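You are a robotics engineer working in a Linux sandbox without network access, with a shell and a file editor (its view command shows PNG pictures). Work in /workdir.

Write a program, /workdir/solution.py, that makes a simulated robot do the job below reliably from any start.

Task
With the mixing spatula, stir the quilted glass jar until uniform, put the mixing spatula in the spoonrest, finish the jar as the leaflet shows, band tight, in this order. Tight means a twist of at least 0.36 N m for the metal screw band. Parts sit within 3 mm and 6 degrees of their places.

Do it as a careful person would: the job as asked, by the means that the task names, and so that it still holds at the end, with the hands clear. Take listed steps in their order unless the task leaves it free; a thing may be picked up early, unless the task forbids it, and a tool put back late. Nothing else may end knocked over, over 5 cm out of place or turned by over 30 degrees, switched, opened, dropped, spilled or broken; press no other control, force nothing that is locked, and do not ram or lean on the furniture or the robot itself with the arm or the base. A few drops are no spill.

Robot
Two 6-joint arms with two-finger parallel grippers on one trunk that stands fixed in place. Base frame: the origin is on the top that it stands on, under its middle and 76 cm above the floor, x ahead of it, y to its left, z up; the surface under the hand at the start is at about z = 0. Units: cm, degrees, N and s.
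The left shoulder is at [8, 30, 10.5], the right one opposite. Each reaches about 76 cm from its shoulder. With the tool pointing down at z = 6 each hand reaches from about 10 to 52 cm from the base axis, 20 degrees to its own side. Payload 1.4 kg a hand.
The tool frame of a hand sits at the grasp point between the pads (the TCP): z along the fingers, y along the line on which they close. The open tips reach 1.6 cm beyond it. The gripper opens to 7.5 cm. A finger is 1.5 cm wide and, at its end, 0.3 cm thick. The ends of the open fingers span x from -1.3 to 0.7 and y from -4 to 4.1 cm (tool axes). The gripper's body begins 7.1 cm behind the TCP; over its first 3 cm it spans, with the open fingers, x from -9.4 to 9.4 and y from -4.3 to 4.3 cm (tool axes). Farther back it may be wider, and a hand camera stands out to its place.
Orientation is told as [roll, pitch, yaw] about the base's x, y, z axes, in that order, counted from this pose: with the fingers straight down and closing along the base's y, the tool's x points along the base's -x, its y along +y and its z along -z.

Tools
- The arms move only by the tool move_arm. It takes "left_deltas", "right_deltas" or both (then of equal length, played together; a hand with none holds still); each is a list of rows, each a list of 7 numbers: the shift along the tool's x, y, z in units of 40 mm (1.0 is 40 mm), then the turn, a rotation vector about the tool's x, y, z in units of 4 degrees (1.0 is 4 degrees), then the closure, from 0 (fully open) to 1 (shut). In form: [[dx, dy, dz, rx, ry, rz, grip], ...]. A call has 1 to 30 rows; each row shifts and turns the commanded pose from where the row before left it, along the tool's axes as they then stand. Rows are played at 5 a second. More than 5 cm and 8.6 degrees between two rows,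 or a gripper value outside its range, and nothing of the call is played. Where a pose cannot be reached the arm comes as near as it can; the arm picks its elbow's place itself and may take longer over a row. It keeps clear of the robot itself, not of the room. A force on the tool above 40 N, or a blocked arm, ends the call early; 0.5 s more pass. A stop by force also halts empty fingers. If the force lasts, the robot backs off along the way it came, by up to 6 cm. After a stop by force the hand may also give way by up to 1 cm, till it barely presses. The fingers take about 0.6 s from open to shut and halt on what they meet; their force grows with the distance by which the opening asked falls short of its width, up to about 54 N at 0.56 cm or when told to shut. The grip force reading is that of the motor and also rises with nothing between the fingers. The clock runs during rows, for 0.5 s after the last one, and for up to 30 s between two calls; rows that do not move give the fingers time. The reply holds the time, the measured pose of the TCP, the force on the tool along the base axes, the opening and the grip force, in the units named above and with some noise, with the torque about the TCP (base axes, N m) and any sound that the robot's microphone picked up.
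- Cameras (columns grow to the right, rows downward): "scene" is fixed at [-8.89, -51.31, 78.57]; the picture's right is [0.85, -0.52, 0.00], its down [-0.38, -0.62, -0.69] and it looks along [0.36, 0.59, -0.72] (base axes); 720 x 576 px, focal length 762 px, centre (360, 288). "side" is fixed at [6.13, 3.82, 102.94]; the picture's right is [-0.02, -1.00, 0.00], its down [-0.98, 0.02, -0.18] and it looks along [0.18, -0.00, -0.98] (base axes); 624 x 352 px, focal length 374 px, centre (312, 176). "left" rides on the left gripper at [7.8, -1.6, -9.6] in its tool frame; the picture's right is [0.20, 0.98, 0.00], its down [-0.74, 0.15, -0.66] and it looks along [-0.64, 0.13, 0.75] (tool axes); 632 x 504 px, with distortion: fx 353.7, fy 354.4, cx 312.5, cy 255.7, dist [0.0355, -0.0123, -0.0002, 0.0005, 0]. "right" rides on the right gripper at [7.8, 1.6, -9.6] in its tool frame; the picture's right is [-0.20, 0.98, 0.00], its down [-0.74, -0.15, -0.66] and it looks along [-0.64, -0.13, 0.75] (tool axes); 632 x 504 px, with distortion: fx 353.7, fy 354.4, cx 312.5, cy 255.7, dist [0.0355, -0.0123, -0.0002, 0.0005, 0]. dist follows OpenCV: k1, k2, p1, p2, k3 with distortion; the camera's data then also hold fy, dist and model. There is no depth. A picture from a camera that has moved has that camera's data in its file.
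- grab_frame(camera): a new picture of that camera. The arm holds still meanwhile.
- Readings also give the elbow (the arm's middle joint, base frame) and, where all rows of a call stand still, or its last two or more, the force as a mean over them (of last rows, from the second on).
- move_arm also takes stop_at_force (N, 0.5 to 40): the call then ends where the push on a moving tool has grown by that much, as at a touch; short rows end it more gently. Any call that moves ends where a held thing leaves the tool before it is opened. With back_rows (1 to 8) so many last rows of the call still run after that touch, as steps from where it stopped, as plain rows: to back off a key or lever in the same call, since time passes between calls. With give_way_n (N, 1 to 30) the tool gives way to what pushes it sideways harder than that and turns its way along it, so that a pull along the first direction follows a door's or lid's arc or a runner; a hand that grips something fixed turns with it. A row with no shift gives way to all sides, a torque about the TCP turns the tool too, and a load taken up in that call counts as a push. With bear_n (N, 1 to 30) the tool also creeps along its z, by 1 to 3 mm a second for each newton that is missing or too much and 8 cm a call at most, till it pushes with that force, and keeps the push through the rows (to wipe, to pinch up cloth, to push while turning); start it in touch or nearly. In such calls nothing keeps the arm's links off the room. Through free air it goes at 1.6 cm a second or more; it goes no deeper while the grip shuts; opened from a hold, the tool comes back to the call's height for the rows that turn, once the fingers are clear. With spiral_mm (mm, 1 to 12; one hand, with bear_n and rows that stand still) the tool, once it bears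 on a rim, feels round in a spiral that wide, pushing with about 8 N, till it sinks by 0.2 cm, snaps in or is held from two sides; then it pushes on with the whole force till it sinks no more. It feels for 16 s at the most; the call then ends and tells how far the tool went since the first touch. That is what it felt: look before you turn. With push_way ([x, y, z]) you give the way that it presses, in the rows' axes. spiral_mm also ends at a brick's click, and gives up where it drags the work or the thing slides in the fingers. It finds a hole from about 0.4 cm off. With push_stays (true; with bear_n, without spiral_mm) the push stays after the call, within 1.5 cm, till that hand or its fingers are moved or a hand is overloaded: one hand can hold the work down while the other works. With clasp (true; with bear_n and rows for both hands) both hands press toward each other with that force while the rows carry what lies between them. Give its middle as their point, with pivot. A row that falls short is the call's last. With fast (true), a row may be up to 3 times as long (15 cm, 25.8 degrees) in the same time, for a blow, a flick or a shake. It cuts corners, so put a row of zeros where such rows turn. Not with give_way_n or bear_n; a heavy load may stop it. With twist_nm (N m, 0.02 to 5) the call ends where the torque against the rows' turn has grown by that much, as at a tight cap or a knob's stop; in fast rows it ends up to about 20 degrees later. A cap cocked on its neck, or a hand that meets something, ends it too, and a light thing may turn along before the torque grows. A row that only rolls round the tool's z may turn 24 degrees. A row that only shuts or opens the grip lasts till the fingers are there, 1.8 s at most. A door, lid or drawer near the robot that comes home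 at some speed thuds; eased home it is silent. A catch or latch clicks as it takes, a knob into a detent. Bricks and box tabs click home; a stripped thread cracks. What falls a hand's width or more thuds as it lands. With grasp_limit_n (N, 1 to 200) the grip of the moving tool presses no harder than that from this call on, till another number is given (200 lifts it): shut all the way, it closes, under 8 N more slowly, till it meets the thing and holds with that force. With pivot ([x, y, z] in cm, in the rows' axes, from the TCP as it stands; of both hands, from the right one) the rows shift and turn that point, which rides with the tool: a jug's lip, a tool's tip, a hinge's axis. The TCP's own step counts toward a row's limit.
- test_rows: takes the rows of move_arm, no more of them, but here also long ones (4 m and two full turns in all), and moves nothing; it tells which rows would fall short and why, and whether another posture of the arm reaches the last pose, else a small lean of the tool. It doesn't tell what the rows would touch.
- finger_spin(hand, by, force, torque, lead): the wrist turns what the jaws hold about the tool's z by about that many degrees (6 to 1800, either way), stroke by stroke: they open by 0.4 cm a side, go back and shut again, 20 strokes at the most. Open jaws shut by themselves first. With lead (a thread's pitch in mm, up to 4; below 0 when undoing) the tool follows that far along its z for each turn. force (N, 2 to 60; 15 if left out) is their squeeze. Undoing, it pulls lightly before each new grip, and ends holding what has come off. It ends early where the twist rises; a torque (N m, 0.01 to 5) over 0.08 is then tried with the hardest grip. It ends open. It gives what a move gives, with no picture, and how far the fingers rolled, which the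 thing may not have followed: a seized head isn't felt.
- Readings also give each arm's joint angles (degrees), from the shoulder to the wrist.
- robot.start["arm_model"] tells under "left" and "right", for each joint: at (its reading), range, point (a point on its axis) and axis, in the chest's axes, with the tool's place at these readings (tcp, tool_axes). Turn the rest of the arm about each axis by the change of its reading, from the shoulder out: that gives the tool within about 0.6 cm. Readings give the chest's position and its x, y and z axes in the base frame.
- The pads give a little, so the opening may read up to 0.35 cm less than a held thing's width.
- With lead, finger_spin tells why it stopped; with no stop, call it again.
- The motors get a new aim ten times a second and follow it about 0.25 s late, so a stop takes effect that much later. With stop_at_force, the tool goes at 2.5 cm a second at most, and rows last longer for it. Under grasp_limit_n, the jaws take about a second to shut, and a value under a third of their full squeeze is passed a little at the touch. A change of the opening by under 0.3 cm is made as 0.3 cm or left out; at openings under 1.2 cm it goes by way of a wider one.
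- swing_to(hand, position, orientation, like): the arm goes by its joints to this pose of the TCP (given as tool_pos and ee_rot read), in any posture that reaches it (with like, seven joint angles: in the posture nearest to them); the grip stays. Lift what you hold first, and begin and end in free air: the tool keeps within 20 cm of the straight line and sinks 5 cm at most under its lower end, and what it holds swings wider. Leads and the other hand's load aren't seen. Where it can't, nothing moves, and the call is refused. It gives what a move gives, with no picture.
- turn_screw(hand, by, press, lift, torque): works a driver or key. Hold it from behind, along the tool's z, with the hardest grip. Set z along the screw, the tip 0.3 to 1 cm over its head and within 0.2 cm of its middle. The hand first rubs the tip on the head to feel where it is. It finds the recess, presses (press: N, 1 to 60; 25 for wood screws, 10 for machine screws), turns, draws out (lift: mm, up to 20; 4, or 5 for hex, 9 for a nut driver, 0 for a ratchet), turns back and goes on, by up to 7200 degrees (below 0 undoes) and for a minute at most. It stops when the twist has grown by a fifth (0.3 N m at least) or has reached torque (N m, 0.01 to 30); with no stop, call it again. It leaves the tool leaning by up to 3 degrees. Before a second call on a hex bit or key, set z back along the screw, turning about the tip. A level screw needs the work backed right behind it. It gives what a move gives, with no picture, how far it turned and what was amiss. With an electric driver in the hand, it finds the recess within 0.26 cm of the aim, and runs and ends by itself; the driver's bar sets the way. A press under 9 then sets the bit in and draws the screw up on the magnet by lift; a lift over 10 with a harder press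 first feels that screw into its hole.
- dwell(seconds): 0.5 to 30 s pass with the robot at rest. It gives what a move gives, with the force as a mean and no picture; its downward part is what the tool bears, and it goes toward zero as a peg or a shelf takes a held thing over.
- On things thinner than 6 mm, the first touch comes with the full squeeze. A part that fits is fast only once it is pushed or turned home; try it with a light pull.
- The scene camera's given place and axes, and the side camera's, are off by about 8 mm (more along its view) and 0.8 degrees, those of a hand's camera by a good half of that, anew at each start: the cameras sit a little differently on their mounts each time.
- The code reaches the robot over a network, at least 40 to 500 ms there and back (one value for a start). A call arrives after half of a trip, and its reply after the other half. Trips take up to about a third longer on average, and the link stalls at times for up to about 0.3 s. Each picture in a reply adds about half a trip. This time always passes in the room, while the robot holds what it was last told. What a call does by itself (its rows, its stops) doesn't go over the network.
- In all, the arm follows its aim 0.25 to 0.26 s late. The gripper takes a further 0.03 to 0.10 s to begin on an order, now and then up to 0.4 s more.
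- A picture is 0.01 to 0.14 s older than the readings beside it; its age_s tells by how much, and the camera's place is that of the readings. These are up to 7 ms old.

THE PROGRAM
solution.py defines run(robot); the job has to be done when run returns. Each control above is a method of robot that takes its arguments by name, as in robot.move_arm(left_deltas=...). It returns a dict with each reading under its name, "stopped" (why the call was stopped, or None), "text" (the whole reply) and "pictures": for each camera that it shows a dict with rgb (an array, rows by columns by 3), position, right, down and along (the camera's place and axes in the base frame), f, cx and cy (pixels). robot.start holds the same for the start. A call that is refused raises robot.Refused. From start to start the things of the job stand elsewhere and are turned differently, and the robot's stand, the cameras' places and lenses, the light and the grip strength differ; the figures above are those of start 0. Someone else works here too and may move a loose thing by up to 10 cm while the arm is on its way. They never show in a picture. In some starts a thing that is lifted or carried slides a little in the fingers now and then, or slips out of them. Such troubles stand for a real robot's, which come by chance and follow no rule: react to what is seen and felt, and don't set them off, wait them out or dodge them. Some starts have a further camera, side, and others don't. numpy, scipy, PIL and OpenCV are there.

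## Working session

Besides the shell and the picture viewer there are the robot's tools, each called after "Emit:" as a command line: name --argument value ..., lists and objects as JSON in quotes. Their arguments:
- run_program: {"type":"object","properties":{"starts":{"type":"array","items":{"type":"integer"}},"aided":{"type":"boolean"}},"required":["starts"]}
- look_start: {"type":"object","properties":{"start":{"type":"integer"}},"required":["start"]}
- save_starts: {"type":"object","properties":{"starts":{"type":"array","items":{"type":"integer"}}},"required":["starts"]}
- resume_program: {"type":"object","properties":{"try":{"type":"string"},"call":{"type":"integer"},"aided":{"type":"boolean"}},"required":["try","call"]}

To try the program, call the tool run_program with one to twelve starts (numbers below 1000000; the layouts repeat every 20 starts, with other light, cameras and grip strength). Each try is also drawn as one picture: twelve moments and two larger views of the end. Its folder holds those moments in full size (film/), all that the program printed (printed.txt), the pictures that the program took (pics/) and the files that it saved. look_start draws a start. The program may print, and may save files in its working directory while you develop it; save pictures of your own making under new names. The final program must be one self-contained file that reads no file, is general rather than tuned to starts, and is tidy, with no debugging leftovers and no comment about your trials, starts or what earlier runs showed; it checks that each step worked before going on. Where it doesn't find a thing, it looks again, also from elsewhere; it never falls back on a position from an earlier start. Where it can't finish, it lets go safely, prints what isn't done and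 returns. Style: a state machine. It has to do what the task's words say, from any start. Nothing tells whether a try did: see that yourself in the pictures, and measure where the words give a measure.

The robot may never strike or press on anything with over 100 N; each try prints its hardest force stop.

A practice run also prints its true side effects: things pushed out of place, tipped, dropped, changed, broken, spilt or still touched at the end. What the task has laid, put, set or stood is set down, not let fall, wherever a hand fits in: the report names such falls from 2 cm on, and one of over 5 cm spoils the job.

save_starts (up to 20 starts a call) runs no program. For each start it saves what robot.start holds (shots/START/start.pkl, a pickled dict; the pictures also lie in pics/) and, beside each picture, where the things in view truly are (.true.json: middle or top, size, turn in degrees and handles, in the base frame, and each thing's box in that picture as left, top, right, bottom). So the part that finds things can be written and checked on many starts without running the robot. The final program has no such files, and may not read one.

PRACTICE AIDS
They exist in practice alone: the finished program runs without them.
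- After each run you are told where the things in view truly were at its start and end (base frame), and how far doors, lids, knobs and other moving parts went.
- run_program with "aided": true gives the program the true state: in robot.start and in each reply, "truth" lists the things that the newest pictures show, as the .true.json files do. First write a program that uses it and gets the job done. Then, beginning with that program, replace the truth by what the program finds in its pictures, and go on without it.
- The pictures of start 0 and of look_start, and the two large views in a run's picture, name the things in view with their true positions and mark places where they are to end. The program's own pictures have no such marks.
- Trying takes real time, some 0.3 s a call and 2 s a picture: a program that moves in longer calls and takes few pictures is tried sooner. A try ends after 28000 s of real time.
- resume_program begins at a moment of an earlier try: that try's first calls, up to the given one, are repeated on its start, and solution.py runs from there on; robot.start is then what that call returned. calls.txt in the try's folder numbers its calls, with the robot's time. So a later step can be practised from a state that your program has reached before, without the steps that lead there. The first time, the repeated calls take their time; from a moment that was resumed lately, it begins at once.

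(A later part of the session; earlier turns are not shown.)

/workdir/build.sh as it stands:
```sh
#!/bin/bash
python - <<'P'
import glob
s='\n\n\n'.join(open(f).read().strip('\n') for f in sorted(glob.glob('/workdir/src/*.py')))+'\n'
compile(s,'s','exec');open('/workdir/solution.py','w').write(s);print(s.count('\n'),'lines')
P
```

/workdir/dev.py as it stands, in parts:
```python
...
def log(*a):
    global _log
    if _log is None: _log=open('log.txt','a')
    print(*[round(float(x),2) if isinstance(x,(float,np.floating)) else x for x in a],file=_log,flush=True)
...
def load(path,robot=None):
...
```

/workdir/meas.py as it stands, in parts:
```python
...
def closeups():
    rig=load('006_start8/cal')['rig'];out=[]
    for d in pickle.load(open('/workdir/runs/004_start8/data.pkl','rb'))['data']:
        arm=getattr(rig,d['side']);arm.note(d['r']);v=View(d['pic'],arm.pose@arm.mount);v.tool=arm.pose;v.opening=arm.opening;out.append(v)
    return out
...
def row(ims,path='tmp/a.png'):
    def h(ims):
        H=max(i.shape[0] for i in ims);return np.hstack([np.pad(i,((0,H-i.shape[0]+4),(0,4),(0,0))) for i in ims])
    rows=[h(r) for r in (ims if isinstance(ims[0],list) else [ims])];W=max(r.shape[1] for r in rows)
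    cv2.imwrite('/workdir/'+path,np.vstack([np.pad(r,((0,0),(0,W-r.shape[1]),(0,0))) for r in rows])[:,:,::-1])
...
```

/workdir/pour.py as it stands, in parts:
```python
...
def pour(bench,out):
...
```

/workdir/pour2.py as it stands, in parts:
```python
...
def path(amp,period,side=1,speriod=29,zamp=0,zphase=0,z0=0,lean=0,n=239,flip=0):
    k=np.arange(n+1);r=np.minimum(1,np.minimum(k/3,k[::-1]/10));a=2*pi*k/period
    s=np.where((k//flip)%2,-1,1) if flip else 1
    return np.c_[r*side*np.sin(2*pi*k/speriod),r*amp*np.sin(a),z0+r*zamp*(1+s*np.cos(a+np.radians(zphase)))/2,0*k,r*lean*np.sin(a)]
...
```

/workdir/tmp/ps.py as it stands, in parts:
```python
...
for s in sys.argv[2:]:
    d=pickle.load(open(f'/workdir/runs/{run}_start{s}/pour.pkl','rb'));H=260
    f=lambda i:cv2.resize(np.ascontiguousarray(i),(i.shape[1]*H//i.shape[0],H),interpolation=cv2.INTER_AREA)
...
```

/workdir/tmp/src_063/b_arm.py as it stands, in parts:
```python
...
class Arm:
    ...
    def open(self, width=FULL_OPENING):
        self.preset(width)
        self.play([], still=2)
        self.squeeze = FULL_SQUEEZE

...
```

Emit:
run_program --starts '[1,2,3,4,6,7,9,10,11,13,15,16]' --aided true

```text
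start 1: the program ran to its end; ended at 643 s after 224 calls; force stops 0; side effects: spilled 80 ml or g; scrub jar is still touched; something was spilt; picture: runs/065_start1/film.png
truly, at the start (base frame, cm): mixing spatula middle [25.9, -13.3, 0.3], turned -12.0 degrees; quilted glass jar middle [31.1, 5.1, 5.1], turned -90.0 degrees; spoonrest inside top [42.0, -7.5, 0.4], turned -90.0 degrees; flat metal lid middle [21.4, 16.1, 2.1], turned -90.0 degrees; round scrub label middle [43.2, 30.9, 3.9], turned -91.0 degrees; jar collar middle [41.8, 12.6, 1.7], turned -91.0 degrees; small wooden scoop middle [46.4, 24.5, 4.5], turned -91.0 degrees; essential oil vial middle [46.3, 19.0, 3.6], turned -91.0 degrees; metal screw band middle [28.5, 24.9, 0.8], turned -60.0 degrees; jar finishing board middle [42.7, 20.0, 2.0], turned -91.0 degrees; lid middle [33.5, 41.5, 7.5], turned -80.0 degrees; vanilla cap middle [26.0, 34.5, 9.8], turned -78.0 degrees; medium measuring spoon middle [30.9, -25.0, 0.6], turned 7.0 degrees; small measuring spoon middle [29.1, -29.9, 0.5], turned -2.0 degrees; lavender oil bottle middle [33.5, 41.5, 4.0], turned -80.0 degrees; vanilla extract bottle middle [26.0, 34.5, 5.1], turned -78.0 degrees
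truly, at the end (base frame, cm): mixing spatula middle [41.8, -7.5, 0.7], turned 90.0 degrees; quilted glass jar middle [43.1, 28.9, 10.1], turned -48.0 degrees; spoonrest inside top [42.0, -7.5, 0.4], turned -90.0 degrees; flat metal lid middle [21.4, 16.1, 2.1], turned -90.0 degrees; round scrub label middle [43.2, 30.9, 3.9], turned -91.0 degrees; jar collar middle [41.8, 12.6, 1.7], turned -91.0 degrees; small wooden scoop middle [46.4, 24.5, 4.5], turned -91.0 degrees; essential oil vial middle [46.3, 19.0, 3.6], turned -91.0 degrees; metal screw band middle [28.5, 24.9, 0.8], turned -60.0 degrees; medium measuring spoon middle [30.9, -25.0, 0.6], turned 7.0 degrees; small measuring spoon middle [29.1, -29.9, 0.5], turned -2.0 degrees; jar finishing board middle [42.7, 20.0, 2.0], turned -91.0 degrees; lid middle [33.5, 41.5, 7.5], turned -80.0 degrees; brown sugar tub lid middle [48.5, 43.5, 7.2], turned -76.0 degrees; vanilla cap middle [26.0, 34.5, 9.8], turned -78.0 degrees; large measuring spoon middle [31.5, -4.2, 0.9], turned 20.0 degrees
truly, parts that move: kitchen scale tare button slides from 0 (shut) to 2 (open) mm: -0 at the start, -0 to -0 on the way, -0 at the end
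until 224

start 2: the program ran to its end; ended at 653 s after 225 calls; force stops 0; side effects: spilled 80 ml or g; scrub jar is still touched; something was spilt; picture: runs/065_start2/film.png
truly, at the start (base frame, cm): mixing spatula middle [17.6, -14.3, 0.3], turned -10.0 degrees; quilted glass jar middle [31.1, 5.1, 5.1], turned -90.0 degrees; spoonrest inside top [42.0, -7.5, 0.4], turned -90.0 degrees; flat metal lid middle [20.5, 13.7, 2.1], turned -82.0 degrees; round scrub label middle [43.4, 30.4, 3.9], turned -90.0 degrees; jar collar middle [42.2, 12.1, 1.7], turned -90.0 degrees; small wooden scoop middle [46.6, 24.0, 4.5], turned -90.0 degrees; essential oil vial middle [46.6, 18.5, 3.6], turned -90.0 degrees; metal screw band middle [28.5, 24.9, 0.8], turned -60.0 degrees; jar finishing board middle [43.0, 19.5, 2.0], turned -90.0 degrees; lid middle [33.5, 41.5, 7.5], turned -80.0 degrees; vanilla cap middle [26.0, 34.5, 9.8], turned -78.0 degrees; medium measuring spoon middle [30.9, -25.0, 0.6], turned 7.0 degrees; small measuring spoon middle [29.1, -29.9, 0.5], turned -2.0 degrees; lavender oil bottle middle [33.5, 41.5, 4.0], turned -80.0 degrees; vanilla extract bottle middle [26.0, 34.5, 5.1], turned -78.0 degrees
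truly, at the end (base frame, cm): mixing spatula middle [41.8, -7.7, 0.7], turned 89.0 degrees; quilted glass jar middle [43.2, 28.7, 11.1], turned -48.0 degrees; spoonrest inside top [42.0, -7.5, 0.4], turned -90.0 degrees; flat metal lid middle [20.5, 13.7, 2.1], turned -82.0 degrees; round scrub label middle [43.4, 30.4, 3.9], turned -90.0 degrees; jar collar middle [42.2, 12.1, 1.7], turned -90.0 degrees; small wooden scoop middle [46.6, 24.0, 4.5], turned -90.0 degrees; essential oil vial middle [46.6, 18.5, 3.6], turned -90.0 degrees; metal screw band middle [28.5, 24.9, 0.8], turned -60.0 degrees; medium measuring spoon middle [30.9, -25.0, 0.6], turned 7.0 degrees; small measuring spoon middle [29.1, -29.9, 0.5], turned -2.0 degrees; jar finishing board middle [43.0, 19.5, 2.0], turned -90.0 degrees; lid middle [33.5, 41.5, 7.5], turned -80.0 degrees; vanilla cap middle [26.0, 34.5, 9.8], turned -78.0 degrees; large measuring spoon middle [31.5, -4.2, 0.9], turned 20.0 degrees; lavender oil bottle middle [33.5, 41.5, 4.0], turned -80.0 degrees
truly, parts that move: kitchen scale tare button slides from 0 (shut) to 2 (open) mm: -0 at the start, -0 to -0 on the way, -0 at the end
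until 225

start 3: the program ran to its end; ended at 603 s after 226 calls; force stops 0; side effects: spilled 80 ml or g; scrub jar is still touched; something was spilt; picture: runs/065_start3/film.png
truly, at the start (base frame, cm): mixing spatula middle [28.2, -18.2, 0.3], turned 1.0 degrees; quilted glass jar middle [31.1, 5.1, 5.1], turned -90.0 degrees; spoonrest inside top [42.0, -7.5, 0.4], turned -90.0 degrees; flat metal lid middle [22.7, 14.5, 2.1], turned -71.0 degrees; round scrub label middle [43.4, 30.4, 3.9], turned -90.0 degrees; jar collar middle [42.2, 12.1, 1.7], turned -90.0 degrees; small wooden scoop middle [46.6, 24.0, 4.5], turned -90.0 degrees; essential oil vial middle [46.6, 18.5, 3.6], turned -90.0 degrees; metal screw band middle [28.5, 24.9, 0.8], turned -60.0 degrees; jar finishing board middle [43.0, 19.5, 2.0], turned -90.0 degrees; lid middle [33.5, 41.5, 7.5], turned -80.0 degrees; vanilla cap middle [26.0, 34.5, 9.8], turned -78.0 degrees; medium measuring spoon middle [30.9, -25.0, 0.6], turned 7.0 degrees; small measuring spoon middle [29.1, -29.9, 0.5], turned -2.0 degrees; lavender oil bottle middle [33.5, 41.5, 4.0], turned -80.0 degrees; vanilla extract bottle middle [26.0, 34.5, 5.1], turned -78.0 degrees
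truly, at the end (base frame, cm): mixing spatula middle [41.7, -7.7, 0.7], turned 90.0 degrees; quilted glass jar middle [42.8, 28.8, 11.9], turned -49.0 degrees; spoonrest inside top [42.0, -7.5, 0.4], turned -90.0 degrees; flat metal lid middle [22.7, 14.5, 2.1], turned -71.0 degrees; round scrub label middle [43.4, 30.4, 3.9], turned -90.0 degrees; jar collar middle [42.2, 12.1, 1.7], turned -90.0 degrees; small wooden scoop middle [46.6, 24.0, 4.5], turned -90.0 degrees; essential oil vial middle [46.6, 18.5, 3.6], turned -90.0 degrees; metal screw band middle [28.5, 24.9, 0.8], turned -60.0 degrees; medium measuring spoon middle [30.9, -25.0, 0.6], turned 7.0 degrees; small measuring spoon middle [29.1, -29.9, 0.5], turned -2.0 degrees; jar finishing board middle [43.0, 19.5, 2.0], turned -90.0 degrees; large measuring spoon middle [31.5, -4.2, 0.9], turned 20.0 degrees; lid middle [33.5, 41.5, 7.5], turned -80.0 degrees; vanilla cap middle [26.0, 34.5, 9.8], turned -78.0 degrees; brown sugar tub lid middle [48.5, 43.5, 7.2], turned -76.0 degrees
truly, parts that move: kitchen scale tare button slides from 0 (shut) to 2 (open) mm: -0 at the start, -0 to -0 on the way, -0 at the end
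until 226

start 4: the program ran to its end; ended at 602 s after 227 calls; force stops 0; side effects: spilled 80 ml or g; scrub jar is still touched; something was spilt; picture: runs/065_start4/film.png
truly, at the start (base frame, cm): mixing spatula middle [27.0, -16.6, 0.3], turned -18.0 degrees; quilted glass jar middle [31.1, 5.1, 5.1], turned -90.0 degrees; spoonrest inside top [42.0, -7.5, 0.4], turned -90.0 degrees; flat metal lid middle [21.3, 15.0, 2.1], turned -87.0 degrees; round scrub label middle [43.4, 30.4, 3.9], turned -90.0 degrees; jar collar middle [42.2, 12.1, 1.7], turned -90.0 degrees; small wooden scoop middle [46.6, 24.0, 4.5], turned -90.0 degrees; essential oil vial middle [46.6, 18.5, 3.6], turned -90.0 degrees; metal screw band middle [28.5, 24.9, 0.8], turned -60.0 degrees; jar finishing board middle [43.0, 19.5, 2.0], turned -90.0 degrees; lid middle [33.5, 41.5, 7.5], turned -80.0 degrees; vanilla cap middle [26.0, 34.5, 9.8], turned -78.0 degrees; medium measuring spoon middle [30.9, -25.0, 0.6], turned 7.0 degrees; small measuring spoon middle [29.1, -29.9, 0.5], turned -2.0 degrees; lavender oil bottle middle [33.5, 41.5, 4.0], turned -80.0 degrees; vanilla extract bottle middle [26.0, 34.5, 5.1], turned -78.0 degrees
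truly, at the end (base frame, cm): mixing spatula middle [41.8, -8.1, 0.7], turned 89.0 degrees; quilted glass jar middle [43.0, 28.7, 10.9], turned -47.0 degrees; spoonrest inside top [42.0, -7.5, 0.4], turned -90.0 degrees; flat metal lid middle [21.3, 15.0, 2.1], turned -87.0 degrees; round scrub label middle [43.4, 30.4, 3.9], turned -90.0 degrees; jar collar middle [42.2, 12.1, 1.7], turned -90.0 degrees; small wooden scoop middle [46.6, 24.0, 4.5], turned -90.0 degrees; essential oil vial middle [46.6, 18.5, 3.6], turned -90.0 degrees; metal screw band middle [28.5, 24.9, 0.8], turned -60.0 degrees; medium measuring spoon middle [30.9, -25.0, 0.6], turned 7.0 degrees; small measuring spoon middle [29.1, -29.9, 0.5], turned -2.0 degrees; jar finishing board middle [43.0, 19.5, 2.0], turned -90.0 degrees; lid middle [33.5, 41.5, 7.5], turned -80.0 degrees; vanilla cap middle [26.0, 34.5, 9.8], turned -78.0 degrees; large measuring spoon middle [31.5, -4.2, 0.9], turned 20.0 degrees; brown sugar tub lid middle [48.5, 43.5, 7.2], turned -76.0 degrees
truly, parts that move: kitchen scale tare button slides from 0 (shut) to 2 (open) mm: -0 at the start, -0 to -0 on the way, -0 at the end
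until 227

start 6: the program ran to its end; ended at 659 s after 224 calls; force stops 0; side effects: spilled 80 ml or g; scrub jar is still touched; something was spilt; picture: runs/065_start6/film.png
truly, at the start (base frame, cm): mixing spatula middle [26.5, -16.3, 0.3], turned -25.0 degrees; quilted glass jar middle [31.1, 5.1, 5.1], turned -90.0 degrees; spoonrest inside top [42.0, -7.5, 0.4], turned -90.0 degrees; flat metal lid middle [23.9, 15.5, 2.1], turned -83.0 degrees; round scrub label middle [43.4, 30.4, 3.9], turned -90.0 degrees; jar collar middle [42.2, 12.1, 1.7], turned -90.0 degrees; small wooden scoop middle [46.6, 24.0, 4.5], turned -90.0 degrees; essential oil vial middle [46.6, 18.5, 3.6], turned -90.0 degrees; metal screw band middle [28.5, 24.9, 0.8], turned -60.0 degrees; jar finishing board middle [43.0, 19.5, 2.0], turned -90.0 degrees; lid middle [33.5, 41.5, 7.5], turned -80.0 degrees; vanilla cap middle [26.0, 34.5, 9.8], turned -78.0 degrees; medium measuring spoon middle [30.9, -25.0, 0.6], turned 7.0 degrees; small measuring spoon middle [29.1, -29.9, 0.5], turned -2.0 degrees; lavender oil bottle middle [33.5, 41.5, 4.0], turned -80.0 degrees; vanilla extract bottle middle [26.0, 34.5, 5.1], turned -78.0 degrees
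truly, at the end (base frame, cm): mixing spatula middle [41.6, -7.0, 0.7], turned 90.0 degrees; quilted glass jar middle [43.2, 28.9, 10.7], turned -47.0 degrees; spoonrest inside top [42.0, -7.5, 0.4], turned -90.0 degrees; flat metal lid middle [23.9, 15.5, 2.1], turned -83.0 degrees; round scrub label middle [43.4, 30.4, 3.9], turned -90.0 degrees; jar collar middle [42.2, 12.1, 1.7], turned -90.0 degrees; small wooden scoop middle [46.6, 24.0, 4.5], turned -90.0 degrees; essential oil vial middle [46.6, 18.5, 3.6], turned -90.0 degrees; metal screw band middle [28.5, 24.9, 0.8], turned -60.0 degrees; medium measuring spoon middle [30.9, -25.0, 0.6], turned 7.0 degrees; small measuring spoon middle [29.1, -29.9, 0.5], turned -2.0 degrees; jar finishing board middle [43.0, 19.5, 2.0], turned -90.0 degrees; lid middle [33.5, 41.5, 7.5], turned -80.0 degrees; vanilla cap middle [26.0, 34.5, 9.8], turned -78.0 degrees; brown sugar tub lid middle [48.5, 43.5, 7.2], turned -76.0 degrees; lavender oil bottle middle [33.5, 41.5, 4.0], turned -80.0 degrees
truly, parts that move: kitchen scale tare button slides from 0 (shut) to 2 (open) mm: -0 at the start, -0 to -0 on the way, -0 at the end
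until 224

start 7: the program ran to its end; ended at 614 s after 230 calls; force stops 0; side effects: spilled 80 ml or g; scrub jar is still touched; something was spilt; picture: runs/065_start7/film.png
truly, at the start (base frame, cm): mixing spatula middle [19.8, -16.6, 0.3], turned -2.0 degrees; quilted glass jar middle [31.1, 5.1, 5.1], turned -90.0 degrees; spoonrest inside top [42.0, -7.5, 0.4], turned -90.0 degrees; flat metal lid middle [25.3, 15.3, 2.1], turned -90.0 degrees; round scrub label middle [43.1, 29.9, 3.9], turned -91.0 degrees; jar collar middle [41.7, 11.6, 1.7], turned -91.0 degrees; small wooden scoop middle [46.2, 23.4, 4.5], turned -91.0 degrees; essential oil vial middle [46.2, 17.9, 3.6], turned -91.0 degrees; metal screw band middle [28.5, 24.9, 0.8], turned -60.0 degrees; jar finishing board middle [42.6, 19.0, 2.0], turned -91.0 degrees; lid middle [33.5, 41.5, 7.5], turned -80.0 degrees; vanilla cap middle [26.0, 34.5, 9.8], turned -78.0 degrees; medium measuring spoon middle [30.9, -25.0, 0.6], turned 7.0 degrees; small measuring spoon middle [29.1, -29.9, 0.5], turned -2.0 degrees; lavender oil bottle middle [33.5, 41.5, 4.0], turned -80.0 degrees; vanilla extract bottle middle [26.0, 34.5, 5.1], turned -78.0 degrees
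truly, at the end (base frame, cm): mixing spatula middle [41.8, -7.8, 0.7], turned 90.0 degrees; quilted glass jar middle [42.9, 28.9, 11.1], turned -46.0 degrees; spoonrest inside top [42.0, -7.5, 0.4], turned -90.0 degrees; flat metal lid middle [25.3, 15.3, 2.1], turned -90.0 degrees; round scrub label middle [43.1, 29.9, 3.9], turned -91.0 degrees; jar collar middle [41.7, 11.6, 1.7], turned -91.0 degrees; small wooden scoop middle [46.2, 23.4, 4.5], turned -91.0 degrees; essential oil vial middle [46.2, 17.9, 3.6], turned -91.0 degrees; metal screw band middle [28.5, 24.9, 0.8], turned -60.0 degrees; medium measuring spoon middle [30.9, -25.0, 0.6], turned 7.0 degrees; small measuring spoon middle [29.1, -29.9, 0.5], turned -2.0 degrees; jar finishing board middle [42.6, 19.0, 2.0], turned -91.0 degrees; lid middle [33.5, 41.5, 7.5], turned -80.0 degrees; vanilla cap middle [26.0, 34.5, 9.8], turned -78.0 degrees; brown sugar tub lid middle [48.5, 43.5, 7.2], turned -76.0 degrees; large measuring spoon middle [31.5, -4.2, 0.9], turned 20.0 degrees
truly, parts that move: kitchen scale tare button slides from 0 (shut) to 2 (open) mm: -0 at the start, -0 to -0 on the way, -0 at the end
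until 230

start 9: the program ran to its end; ended at 705 s after 260 calls; force stops 0; side effects: spilled 80 ml or g; scrub jar is still touched; something was spilt; picture: runs/065_start9/film.png
truly, at the start (base frame, cm): mixing spatula middle [25.7, -17.6, 0.3], turned -17.0 degrees; quilted glass jar middle [31.1, 5.1, 5.1], turned -90.0 degrees; spoonrest inside top [42.0, -7.5, 0.4], turned -90.0 degrees; flat metal lid middle [21.8, 13.7, 2.1], turned -98.0 degrees; round scrub label middle [43.2, 30.0, 3.9], turned -90.0 degrees; jar collar middle [42.0, 11.7, 1.7], turned -90.0 degrees; small wooden scoop middle [46.4, 23.6, 4.5], turned -90.0 degrees; essential oil vial middle [46.4, 18.1, 3.6], turned -90.0 degrees; metal screw band middle [28.5, 24.9, 0.8], turned -60.0 degrees; jar finishing board middle [42.8, 19.1, 2.0], turned -90.0 degrees; lid middle [33.5, 41.5, 7.5], turned -80.0 degrees; vanilla cap middle [26.0, 34.5, 9.8], turned -78.0 degrees; medium measuring spoon middle [30.9, -25.0, 0.6], turned 7.0 degrees; small measuring spoon middle [29.1, -29.9, 0.5], turned -2.0 degrees; lavender oil bottle middle [33.5, 41.5, 4.0], turned -80.0 degrees; vanilla extract bottle middle [26.0, 34.5, 5.1], turned -78.0 degrees
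truly, at the end (base frame, cm): mixing spatula middle [42.0, -7.8, 0.7], turned 92.0 degrees; quilted glass jar middle [42.8, 29.2, 11.4], turned -47.0 degrees; spoonrest inside top [42.0, -7.5, 0.4], turned -90.0 degrees; flat metal lid middle [21.8, 13.7, 2.1], turned -98.0 degrees; round scrub label middle [43.2, 30.0, 3.9], turned -90.0 degrees; jar collar middle [42.0, 11.7, 1.7], turned -90.0 degrees; small wooden scoop middle [46.4, 23.6, 4.5], turned -90.0 degrees; essential oil vial middle [46.4, 18.1, 3.6], turned -90.0 degrees; metal screw band middle [28.5, 24.9, 0.8], turned -60.0 degrees; medium measuring spoon middle [30.9, -25.0, 0.6], turned 7.0 degrees; small measuring spoon middle [29.1, -29.9, 0.5], turned -2.0 degrees; jar finishing board middle [42.8, 19.1, 2.0], turned -90.0 degrees; lid middle [33.5, 41.5, 7.5], turned -80.0 degrees; vanilla cap middle [26.0, 34.5, 9.8], turned -78.0 degrees; brown sugar tub lid middle [48.5, 43.5, 7.2], turned -76.0 degrees; large measuring spoon middle [31.5, -4.2, 0.9], turned 20.0 degrees
truly, parts that move: kitchen scale tare button slides from 0 (shut) to 2 (open) mm: -0 at the start, -0 to -0 on the way, -0 at the end
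! stir 75  the spatula slipped out of the hand
until 260

start 10: the program ran to its end; ended at 619 s after 227 calls; force stops 0; side effects: spilled 80 ml or g; scrub jar is still touched; something was spilt; picture: runs/065_start10/film.png
truly, at the start (base frame, cm): mixing spatula middle [16.6, -14.0, 0.3], turned 7.0 degrees; quilted glass jar middle [31.1, 5.1, 5.1], turned -90.0 degrees; spoonrest inside top [42.0, -7.5, 0.4], turned -90.0 degrees; flat metal lid middle [24.9, 15.5, 2.1], turned -89.0 degrees; round scrub label middle [43.4, 30.4, 3.9], turned -90.0 degrees; jar collar middle [42.2, 12.1, 1.7], turned -90.0 degrees; small wooden scoop middle [46.6, 24.0, 4.5], turned -90.0 degrees; essential oil vial middle [46.6, 18.5, 3.6], turned -90.0 degrees; metal screw band middle [28.5, 24.9, 0.8], turned -60.0 degrees; jar finishing board middle [43.0, 19.5, 2.0], turned -90.0 degrees; lid middle [33.5, 41.5, 7.5], turned -80.0 degrees; vanilla cap middle [26.0, 34.5, 9.8], turned -78.0 degrees; medium measuring spoon middle [30.9, -25.0, 0.6], turned 7.0 degrees; small measuring spoon middle [29.1, -29.9, 0.5], turned -2.0 degrees; lavender oil bottle middle [33.5, 41.5, 4.0], turned -80.0 degrees; vanilla extract bottle middle [26.0, 34.5, 5.1], turned -78.0 degrees
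truly, at the end (base frame, cm): mixing spatula middle [41.9, -7.8, 0.7], turned 88.0 degrees; quilted glass jar middle [42.8, 28.8, 11.3], turned -49.0 degrees; spoonrest inside top [42.0, -7.5, 0.4], turned -90.0 degrees; flat metal lid middle [24.9, 15.5, 2.1], turned -89.0 degrees; round scrub label middle [43.4, 30.4, 3.9], turned -90.0 degrees; jar collar middle [42.2, 12.1, 1.7], turned -90.0 degrees; small wooden scoop middle [46.6, 24.0, 4.5], turned -90.0 degrees; essential oil vial middle [46.6, 18.5, 3.6], turned -90.0 degrees; metal screw band middle [28.5, 24.9, 0.8], turned -60.0 degrees; medium measuring spoon middle [30.9, -25.0, 0.6], turned 7.0 degrees; small measuring spoon middle [29.1, -29.9, 0.5], turned -2.0 degrees; jar finishing board middle [43.0, 19.5, 2.0], turned -90.0 degrees; lid middle [33.5, 41.5, 7.5], turned -80.0 degrees; vanilla cap middle [26.0, 34.5, 9.8], turned -78.0 degrees; large measuring spoon middle [31.5, -4.2, 0.9], turned 20.0 degrees; brown sugar tub lid middle [48.5, 43.5, 7.2], turned -76.0 degrees
truly, parts that move: kitchen scale tare button slides from 0 (shut) to 2 (open) mm: -0 at the start, -0 to -0 on the way, -0 at the end
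until 227

start 11: the program ran to its end; ended at 743 s after 259 calls; force stops 0; side effects: spilled 80 ml or g; scrub jar is still touched; something was spilt; picture: runs/065_start11/film.png
truly, at the start (base frame, cm): mixing spatula middle [24.7, -19.0, 0.3], turned 3.0 degrees; quilted glass jar middle [31.1, 5.1, 5.1], turned -90.0 degrees; spoonrest inside top [42.0, -7.5, 0.4], turned -90.0 degrees; flat metal lid middle [20.4, 13.9, 2.1], turned -101.0 degrees; round scrub label middle [43.4, 30.4, 3.9], turned -90.0 degrees; jar collar middle [42.2, 12.1, 1.7], turned -90.0 degrees; small wooden scoop middle [46.6, 24.0, 4.5], turned -90.0 degrees; essential oil vial middle [46.6, 18.5, 3.6], turned -90.0 degrees; metal screw band middle [28.5, 24.9, 0.8], turned -60.0 degrees; jar finishing board middle [43.0, 19.5, 2.0], turned -90.0 degrees; lid middle [33.5, 41.5, 7.5], turned -80.0 degrees; vanilla cap middle [26.0, 34.5, 9.8], turned -78.0 degrees; medium measuring spoon middle [30.9, -25.0, 0.6], turned 7.0 degrees; small measuring spoon middle [29.1, -29.9, 0.5], turned -2.0 degrees; lavender oil bottle middle [33.5, 41.5, 4.0], turned -80.0 degrees; vanilla extract bottle middle [26.0, 34.5, 5.1], turned -78.0 degrees
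truly, at the end (base frame, cm): mixing spatula middle [41.7, -7.4, 0.7], turned 89.0 degrees; quilted glass jar middle [42.6, 29.1, 10.7], turned -45.0 degrees; spoonrest inside top [42.0, -7.5, 0.4], turned -90.0 degrees; flat metal lid middle [20.4, 13.9, 2.1], turned -101.0 degrees; round scrub label middle [43.4, 30.4, 3.9], turned -90.0 degrees; jar collar middle [42.2, 12.1, 1.7], turned -90.0 degrees; small wooden scoop middle [46.6, 24.0, 4.5], turned -90.0 degrees; essential oil vial middle [46.6, 18.5, 3.6], turned -90.0 degrees; metal screw band middle [28.5, 24.9, 0.8], turned -60.0 degrees; medium measuring spoon middle [30.9, -25.0, 0.6], turned 7.0 degrees; small measuring spoon middle [29.1, -29.9, 0.5], turned -2.0 degrees; jar finishing board middle [43.0, 19.5, 2.0], turned -90.0 degrees; lid middle [33.5, 41.5, 7.5], turned -80.0 degrees; vanilla cap middle [26.0, 34.5, 9.8], turned -78.0 degrees; lavender oil bottle middle [33.5, 41.5, 4.0], turned -80.0 degrees; large measuring spoon middle [31.5, -4.2, 0.9], turned 20.0 degrees
truly, parts that move: kitchen scale tare button slides from 0 (shut) to 2 (open) mm: -0 at the start, -0 to -0 on the way, -0 at the end
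until 259

start 13: the program ran to its end; ended at 622 s after 226 calls; force stops 0; side effects: spilled 80 ml or g; scrub jar is still touched; something was spilt; picture: runs/065_start13/film.png
truly, at the start (base frame, cm): mixing spatula middle [25.8, -16.3, 0.3], turned 2.0 degrees; quilted glass jar middle [31.1, 5.1, 5.1], turned -90.0 degrees; spoonrest inside top [42.0, -7.5, 0.4], turned -90.0 degrees; flat metal lid middle [25.6, 14.4, 2.1], turned -93.0 degrees; round scrub label middle [43.4, 30.4, 3.9], turned -90.0 degrees; jar collar middle [42.2, 12.1, 1.7], turned -90.0 degrees; small wooden scoop middle [46.6, 24.0, 4.5], turned -90.0 degrees; essential oil vial middle [46.6, 18.5, 3.6], turned -90.0 degrees; metal screw band middle [28.5, 24.9, 0.8], turned -60.0 degrees; jar finishing board middle [43.0, 19.5, 2.0], turned -90.0 degrees; lid middle [33.5, 41.5, 7.5], turned -80.0 degrees; vanilla cap middle [26.0, 34.5, 9.8], turned -78.0 degrees; medium measuring spoon middle [30.9, -25.0, 0.6], turned 7.0 degrees; lavender oil bottle middle [33.5, 41.5, 4.0], turned -80.0 degrees; small measuring spoon middle [29.1, -29.9, 0.5], turned -2.0 degrees; vanilla extract bottle middle [26.0, 34.5, 5.1], turned -78.0 degrees
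truly, at the end (base frame, cm): mixing spatula middle [41.9, -8.4, 0.7], turned 89.0 degrees; quilted glass jar middle [42.9, 28.7, 12.7], turned -48.0 degrees; spoonrest inside top [42.0, -7.5, 0.4], turned -90.0 degrees; flat metal lid middle [25.6, 14.4, 2.1], turned -93.0 degrees; round scrub label middle [43.4, 30.4, 3.9], turned -90.0 degrees; jar collar middle [42.2, 12.1, 1.7], turned -90.0 degrees; small wooden scoop middle [46.6, 24.0, 4.5], turned -90.0 degrees; essential oil vial middle [46.6, 18.5, 3.6], turned -90.0 degrees; metal screw band middle [28.5, 24.9, 0.8], turned -60.0 degrees; medium measuring spoon middle [30.9, -25.0, 0.6], turned 7.0 degrees; small measuring spoon middle [29.1, -29.9, 0.5], turned -2.0 degrees; large measuring spoon middle [31.5, -4.2, 0.9], turned 20.0 degrees; jar finishing board middle [43.0, 19.5, 2.0], turned -90.0 degrees; lid middle [33.5, 41.5, 7.5], turned -80.0 degrees; vanilla cap middle [26.0, 34.5, 9.8], turned -78.0 degrees; spoonrest middle [42.0, -7.5, 0.6], turned -90.0 degrees
truly, parts that move: kitchen scale tare button slides from 0 (shut) to 2 (open) mm: -0 at the start, -0 to -0 on the way, -0 at the end
until 226

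start 15: the program ran to its end; ended at 607 s after 224 calls; force stops 0; side effects: spilled 80 ml or g; scrub jar is still touched; something was spilt; picture: runs/065_start15/film.png
truly, at the start (base frame, cm): mixing spatula middle [22.6, -16.6, 0.3], turned -19.0 degrees; quilted glass jar middle [31.1, 5.1, 5.1], turned -90.0 degrees; spoonrest inside top [42.0, -7.5, 0.4], turned -90.0 degrees; flat metal lid middle [25.3, 14.9, 2.1], turned -106.0 degrees; round scrub label middle [43.4, 30.4, 3.9], turned -90.0 degrees; jar collar middle [42.2, 12.1, 1.7], turned -90.0 degrees; small wooden scoop middle [46.6, 24.0, 4.5], turned -90.0 degrees; essential oil vial middle [46.6, 18.5, 3.6], turned -90.0 degrees; metal screw band middle [28.5, 24.9, 0.8], turned -60.0 degrees; jar finishing board middle [43.0, 19.5, 2.0], turned -90.0 degrees; lid middle [33.5, 41.5, 7.5], turned -80.0 degrees; vanilla cap middle [26.0, 34.5, 9.8], turned -78.0 degrees; medium measuring spoon middle [30.9, -25.0, 0.6], turned 7.0 degrees; small measuring spoon middle [29.1, -29.9, 0.5], turned -2.0 degrees; lavender oil bottle middle [33.5, 41.5, 4.0], turned -80.0 degrees; vanilla extract bottle middle [26.0, 34.5, 5.1], turned -78.0 degrees
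truly, at the end (base frame, cm): mixing spatula middle [41.8, -7.7, 0.7], turned 90.0 degrees; quilted glass jar middle [43.1, 28.8, 10.9], turned -47.0 degrees; spoonrest inside top [42.0, -7.5, 0.4], turned -90.0 degrees; flat metal lid middle [25.3, 14.9, 2.1], turned -106.0 degrees; round scrub label middle [43.4, 30.4, 3.9], turned -90.0 degrees; jar collar middle [42.2, 12.1, 1.7], turned -90.0 degrees; small wooden scoop middle [46.6, 24.0, 4.5], turned -90.0 degrees; essential oil vial middle [46.6, 18.5, 3.6], turned -90.0 degrees; metal screw band middle [28.5, 24.9, 0.8], turned -60.0 degrees; medium measuring spoon middle [30.9, -25.0, 0.6], turned 7.0 degrees; small measuring spoon middle [29.1, -29.9, 0.5], turned -2.0 degrees; jar finishing board middle [43.0, 19.5, 2.0], turned -90.0 degrees; lid middle [33.5, 41.5, 7.5], turned -80.0 degrees; vanilla cap middle [26.0, 34.5, 9.8], turned -78.0 degrees; large measuring spoon middle [31.5, -4.2, 0.9], turned 20.0 degrees; lavender oil bottle middle [33.5, 41.5, 4.0], turned -80.0 degrees
truly, parts that move: kitchen scale tare button slides from 0 (shut) to 2 (open) mm: -0 at the start, -0 to -0 on the way, -0 at the end
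until 224

start 16: the program ran to its end; ended at 451 s after 181 calls; force stops 0; side effects: none; picture: runs/065_start16/film.png
truly, at the start (base frame, cm): mixing spatula middle [21.4, -16.1, 0.3], turned 4.0 degrees; quilted glass jar middle [31.1, 5.1, 5.1], turned -90.0 degrees; spoonrest inside top [42.0, -7.5, 0.4], turned -90.0 degrees; flat metal lid middle [23.2, 14.7, 2.1], turned -66.0 degrees; round scrub label middle [43.4, 30.4, 3.9], turned -90.0 degrees; jar collar middle [42.2, 12.1, 1.7], turned -90.0 degrees; small wooden scoop middle [46.6, 24.0, 4.5], turned -90.0 degrees; essential oil vial middle [46.6, 18.5, 3.6], turned -90.0 degrees; metal screw band middle [28.5, 24.9, 0.8], turned -60.0 degrees; jar finishing board middle [43.0, 19.5, 2.0], turned -90.0 degrees; lid middle [33.5, 41.5, 7.5], turned -80.0 degrees; vanilla cap middle [26.0, 34.5, 9.8], turned -78.0 degrees; medium measuring spoon middle [30.9, -25.0, 0.6], turned 7.0 degrees; small measuring spoon middle [29.1, -29.9, 0.5], turned -2.0 degrees; lavender oil bottle middle [33.5, 41.5, 4.0], turned -80.0 degrees; vanilla extract bottle middle [26.0, 34.5, 5.1], turned -78.0 degrees
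truly, at the end (base frame, cm): mixing spatula middle [32.1, 7.3, 10.5], turned -101.0 degrees; quilted glass jar middle [31.4, 4.9, 5.1], turned -90.0 degrees; spoonrest inside top [42.0, -7.5, 0.4], turned -90.0 degrees; flat metal lid middle [23.2, 14.7, 2.1], turned -66.0 degrees; round scrub label middle [43.4, 30.4, 3.9], turned -90.0 degrees; jar collar middle [42.2, 12.1, 1.7], turned -90.0 degrees; small wooden scoop middle [46.6, 24.0, 4.5], turned -90.0 degrees; essential oil vial middle [46.6, 18.5, 3.6], turned -90.0 degrees; metal screw band middle [28.5, 24.9, 0.8], turned -60.0 degrees; vanilla cap middle [26.0, 34.5, 9.8], turned -78.0 degrees; vanilla extract bottle middle [26.0, 34.5, 5.1], turned -78.0 degrees; lid middle [33.5, 41.5, 7.5], turned -80.0 degrees; small measuring spoon middle [29.1, -29.9, 0.5], turned -2.0 degrees; medium measuring spoon middle [30.9, -25.0, 0.6], turned 7.0 degrees; lavender oil bottle middle [33.5, 41.5, 4.0], turned -80.0 degrees; lid middle [30.0, 48.5, 7.5], turned -105.0 degrees
truly, parts that move: kitchen scale tare button slides from 0 (shut) to 2 (open) mm: -0 at the start, -0 to -0 on the way, -0 at the end
! stir 141  the spatula slipped out of the hand
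! take the spatula 163  the right hand cannot get at the spatula
! take the spatula 167  the right hand cannot get at the spatula
! take the spatula 171  the right hand cannot get at the spatula
! take the spatula 175  the right hand cannot get at the spatula
Not done: take the spatula; stir; lay the spatula in the spoonrest; take the lid; lay the lid on; centre the lid; take the band; start the band; tighten the band; take the label; stick the label on; smooth the label; take the collar; fit the collar; seat the collar; take the scoop; stand the scoop in its ear; take the vial; stand the vial in its ear
```

```bash
cd /workdir && ./build.sh; cat > tmp/ps2.py <<'E'
import sys;sys.path.insert(0,'/workdir')
from meas import *
def brown(im,m):
    c=np.log(cv2.GaussianBlur(im,(0,0),1.5)+np.float32(8));w=(c[...,0]-c[...,2])[m];w=w-np.percentile(w,10);return (w>.3).mean()
run=sys.argv[1];rows=[];H=190
for s in sys.argv[2:]:
    d=pickle.load(open(f'/workdir/runs/{run}_start{s}/pour.pkl','rb'))
    def f(i):
        i=np.float32(i);i=np.uint8(np.clip(i*200/np.percentile(i,85,axis=(0,1)),0,255));return cv2.resize(i,(i.shape[1]*H//i.shape[0],H),interpolation=cv2.INTER_AREA)
    m=np.hypot(*np.mgrid[-3.6:3.6:396j,-3.6:3.6:396j])<2.4
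    print(s,[round(float(brown(t,m[:t.shape[0],:t.shape[1]])),2) for t in d['tops']])
    ims=[f(t[30:-30,30:-30]) for t in d['tops'][:5]]+[f(d['walls'][-1][220:,20:-20])]+([f(d['strip'][1][60:380,100:480])] if 'strip' in d else []);cv2.putText(ims[0],s,(3,22),0,.8,(255,0,0),2);rows.append(ims)
row(rows)
E
python tmp/ps2.py 065 1 2 3 4 6 7; cp tmp/a.png tmp/b.png; python tmp/ps2.py 065 9 10 11 13 15 16; for s in 1 2 3 4 6 7 9 10 11 13 15 16; do echo -n "$s: "; grep -h "^look" runs/065_start$s/log.txt | awk '{printf "%s %s %s%s%s; ",$5,$6,$9,$10,$13}'; grep -h "== survey\|end call" runs/065_start$s/log.txt | grep -o "[0-9][0-9]:[0-9][0-9]:" | tr '\n' ' '; echo; done
```

```text
1915 lines
1: 19.8] t92 [31.2,5.1,t0; 19.5] t90 [31.2,5.0,t0; 19.5] t91 [31.3,5.0,t0; 19.6] t91 [31.3,5.1,t0; 18:21: 19:25: 
2: 19.9] t91 [31.1,5.0,t0; 19.8] t90 [31.4,4.8,t0; 19.6] t89 [31.5,4.7,t0; 19.7] t91 [31.6,4.7,t0; 18:20: 19:26: 
3: 19.8] t91 [31.1,5.1,t0; 19.4] t90 [31.2,5.0,t0; 19.8] t90 [31.3,4.9,t0; 19.7] t90 [31.4,4.9,t0; 18:20: 19:20: 
4: 19.7] t89 [31.2,5.0,t0; 19.7] t89 [31.3,4.9,t0; 19.9] t89 [31.4,4.9,t0; 19.8] t88 [31.4,4.8,t0; 18:21: 19:28: 
6: 19.7] t92 [31.2,5.0,t0; 19.9] t90 [31.3,5.0,t0; 20.0] t88 [31.4,4.9,t0; 19.9] t93 [31.3,5.1,t0; 18:21: 19:25: 
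7: 19.8] t91 [31.2,5.1,t0; 19.8] t92 [31.3,5.1,t0; 19.8] t92 [31.4,5.0,t0; 19.6] t92 [31.3,5.0,t0; 18:20: 19:20: 
9: 19.7] t91 [31.2,5.0,t0; 19.7] t87 [31.3,4.9,t0; 20.0] t90 [31.3,4.9,t0; 19.8] t88 [31.4,4.8,t0; 18:21: 19:24: 
10: 20.0] t90 [31.2,5.0,t0; 20.0] t91 [31.2,5.0,t0; 20.1] t90 [31.2,5.0,t0; 20.2] t89 [31.3,4.9,t0; 18:21: 19:25: 
11: 19.9] t90 [31.1,5.1,t0; 19.9] t91 [31.1,5.0,t0; 19.6] t91 [31.2,5.0,t0; 19.8] t92 [31.2,5.0,t0; 18:21: 19:26: 
13: 19.6] t94 [31.2,5.1,t0; 19.7] t90 [31.3,5.0,t0; 19.6] t91 [31.4,4.9,t0; 19.7] t89 [31.4,4.9,t0; 18:20: 19:22: 
15: 20.0] t87 [31.2,4.9,t1; 20.0] t87 [31.3,4.9,t0; 19.9] t86 [31.4,4.8,t0; 19.9] t87 [31.5,4.8,t0; 18:21: 19:24: 
16: 19.6] t91 [31.2,5.0,t0; 19.5] t91 [31.3,5.0,t0; 18:21: 19:01: Traceback (most recent call last):
  File "/workdir/tmp/ps2.py", line 11, in <module>
    print(s,[round(float(brown(t,m[:t.shape[0],:t.shape[1]])),2) for t in d['tops']])
                         ~~~~~^^^^^^^^^^^^^^^^^^^^^^^^^^^^^^
  File "/workdir/tmp/ps2.py", line 4, in brown
    c=np.log(cv2.GaussianBlur(im,(0,0),1.5)+np.float32(8));w=(c[...,0]-c[...,2])[m];w=w-np.percentile(w,10);return (w>.3).mean()
                                                             ~~~~~~~~~~~~~~~~~~~^^^
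IndexError: boolean index did not match indexed array along axis 0; size of axis is 397 but size of corresponding boolean axis is 396
Traceback (most recent call last):
  File "/workdir/tmp/ps2.py", line 11, in <module>
    print(s,[round(float(brown(t,m[:t.shape[0],:t.shape[1]])),2) for t in d['tops']])
                         ~~~~~^^^^^^^^^^^^^^^^^^^^^^^^^^^^^^
  File "/workdir/tmp/ps2.py", line 4, in brown
    c=np.log(cv2.GaussianBlur(im,(0,0),1.5)+np.float32(8));w=(c[...,0]-c[...,2])[m];w=w-np.percentile(w,10);return (w>.3).mean()
                                                             ~~~~~~~~~~~~~~~~~~~^^^
IndexError: boolean index did not match indexed array along axis 0; size of axis is 397 but size of corresponding boolean axis is 396
```

View /workdir/tmp/b.png

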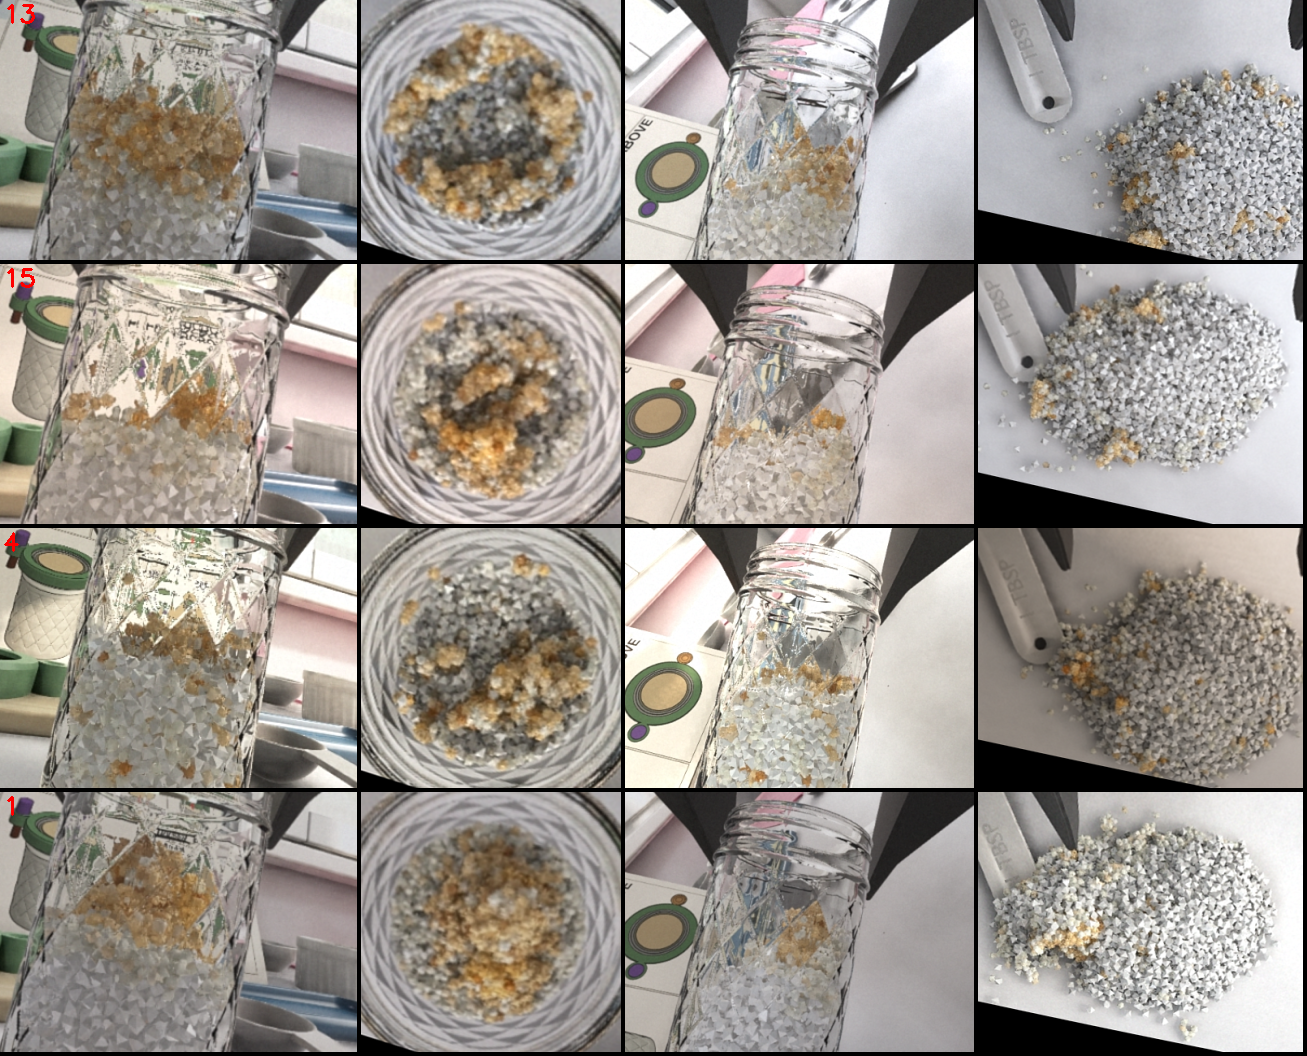

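View /workdir/tmp/a.png

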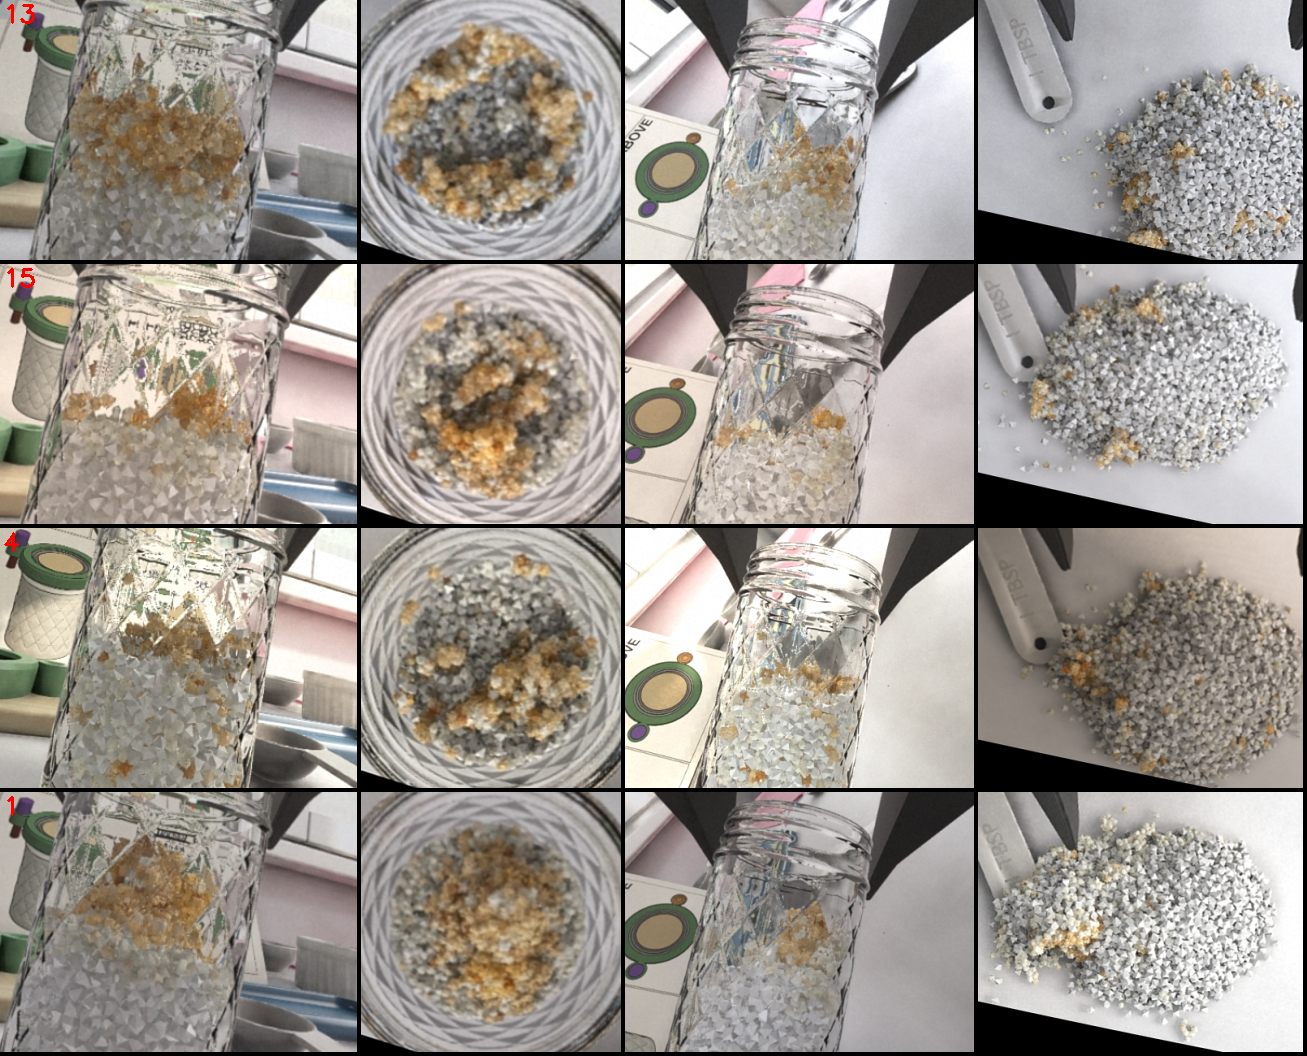

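```bash
cd /workdir && sed -i 's/396j/397j/g' tmp/ps2.py && python tmp/ps2.py 065 1 2 3 4 6 7 && cp tmp/a.png tmp/b.png && python tmp/ps2.py 065 9 10 11 13 15 16
```

```text
1 [0.27, 0.31, 0.28, 0.28]
2 [0.28, 0.25, 0.34, 0.31]
3 [0.31, 0.34, 0.35, 0.22]
4 [0.37, 0.36, 0.37, 0.44]
6 [0.41, 0.34, 0.25, 0.4]
7 [0.24, 0.25, 0.27, 0.26]
9 [0.32, 0.37, 0.33, 0.33]
10 [0.26, 0.22, 0.3, 0.21]
11 [0.22, 0.32, 0.19, 0.28]
13 [0.24, 0.26, 0.29, 0.23]
15 [0.25, 0.27, 0.26, 0.29]
16 [0.2, 0.21]
```

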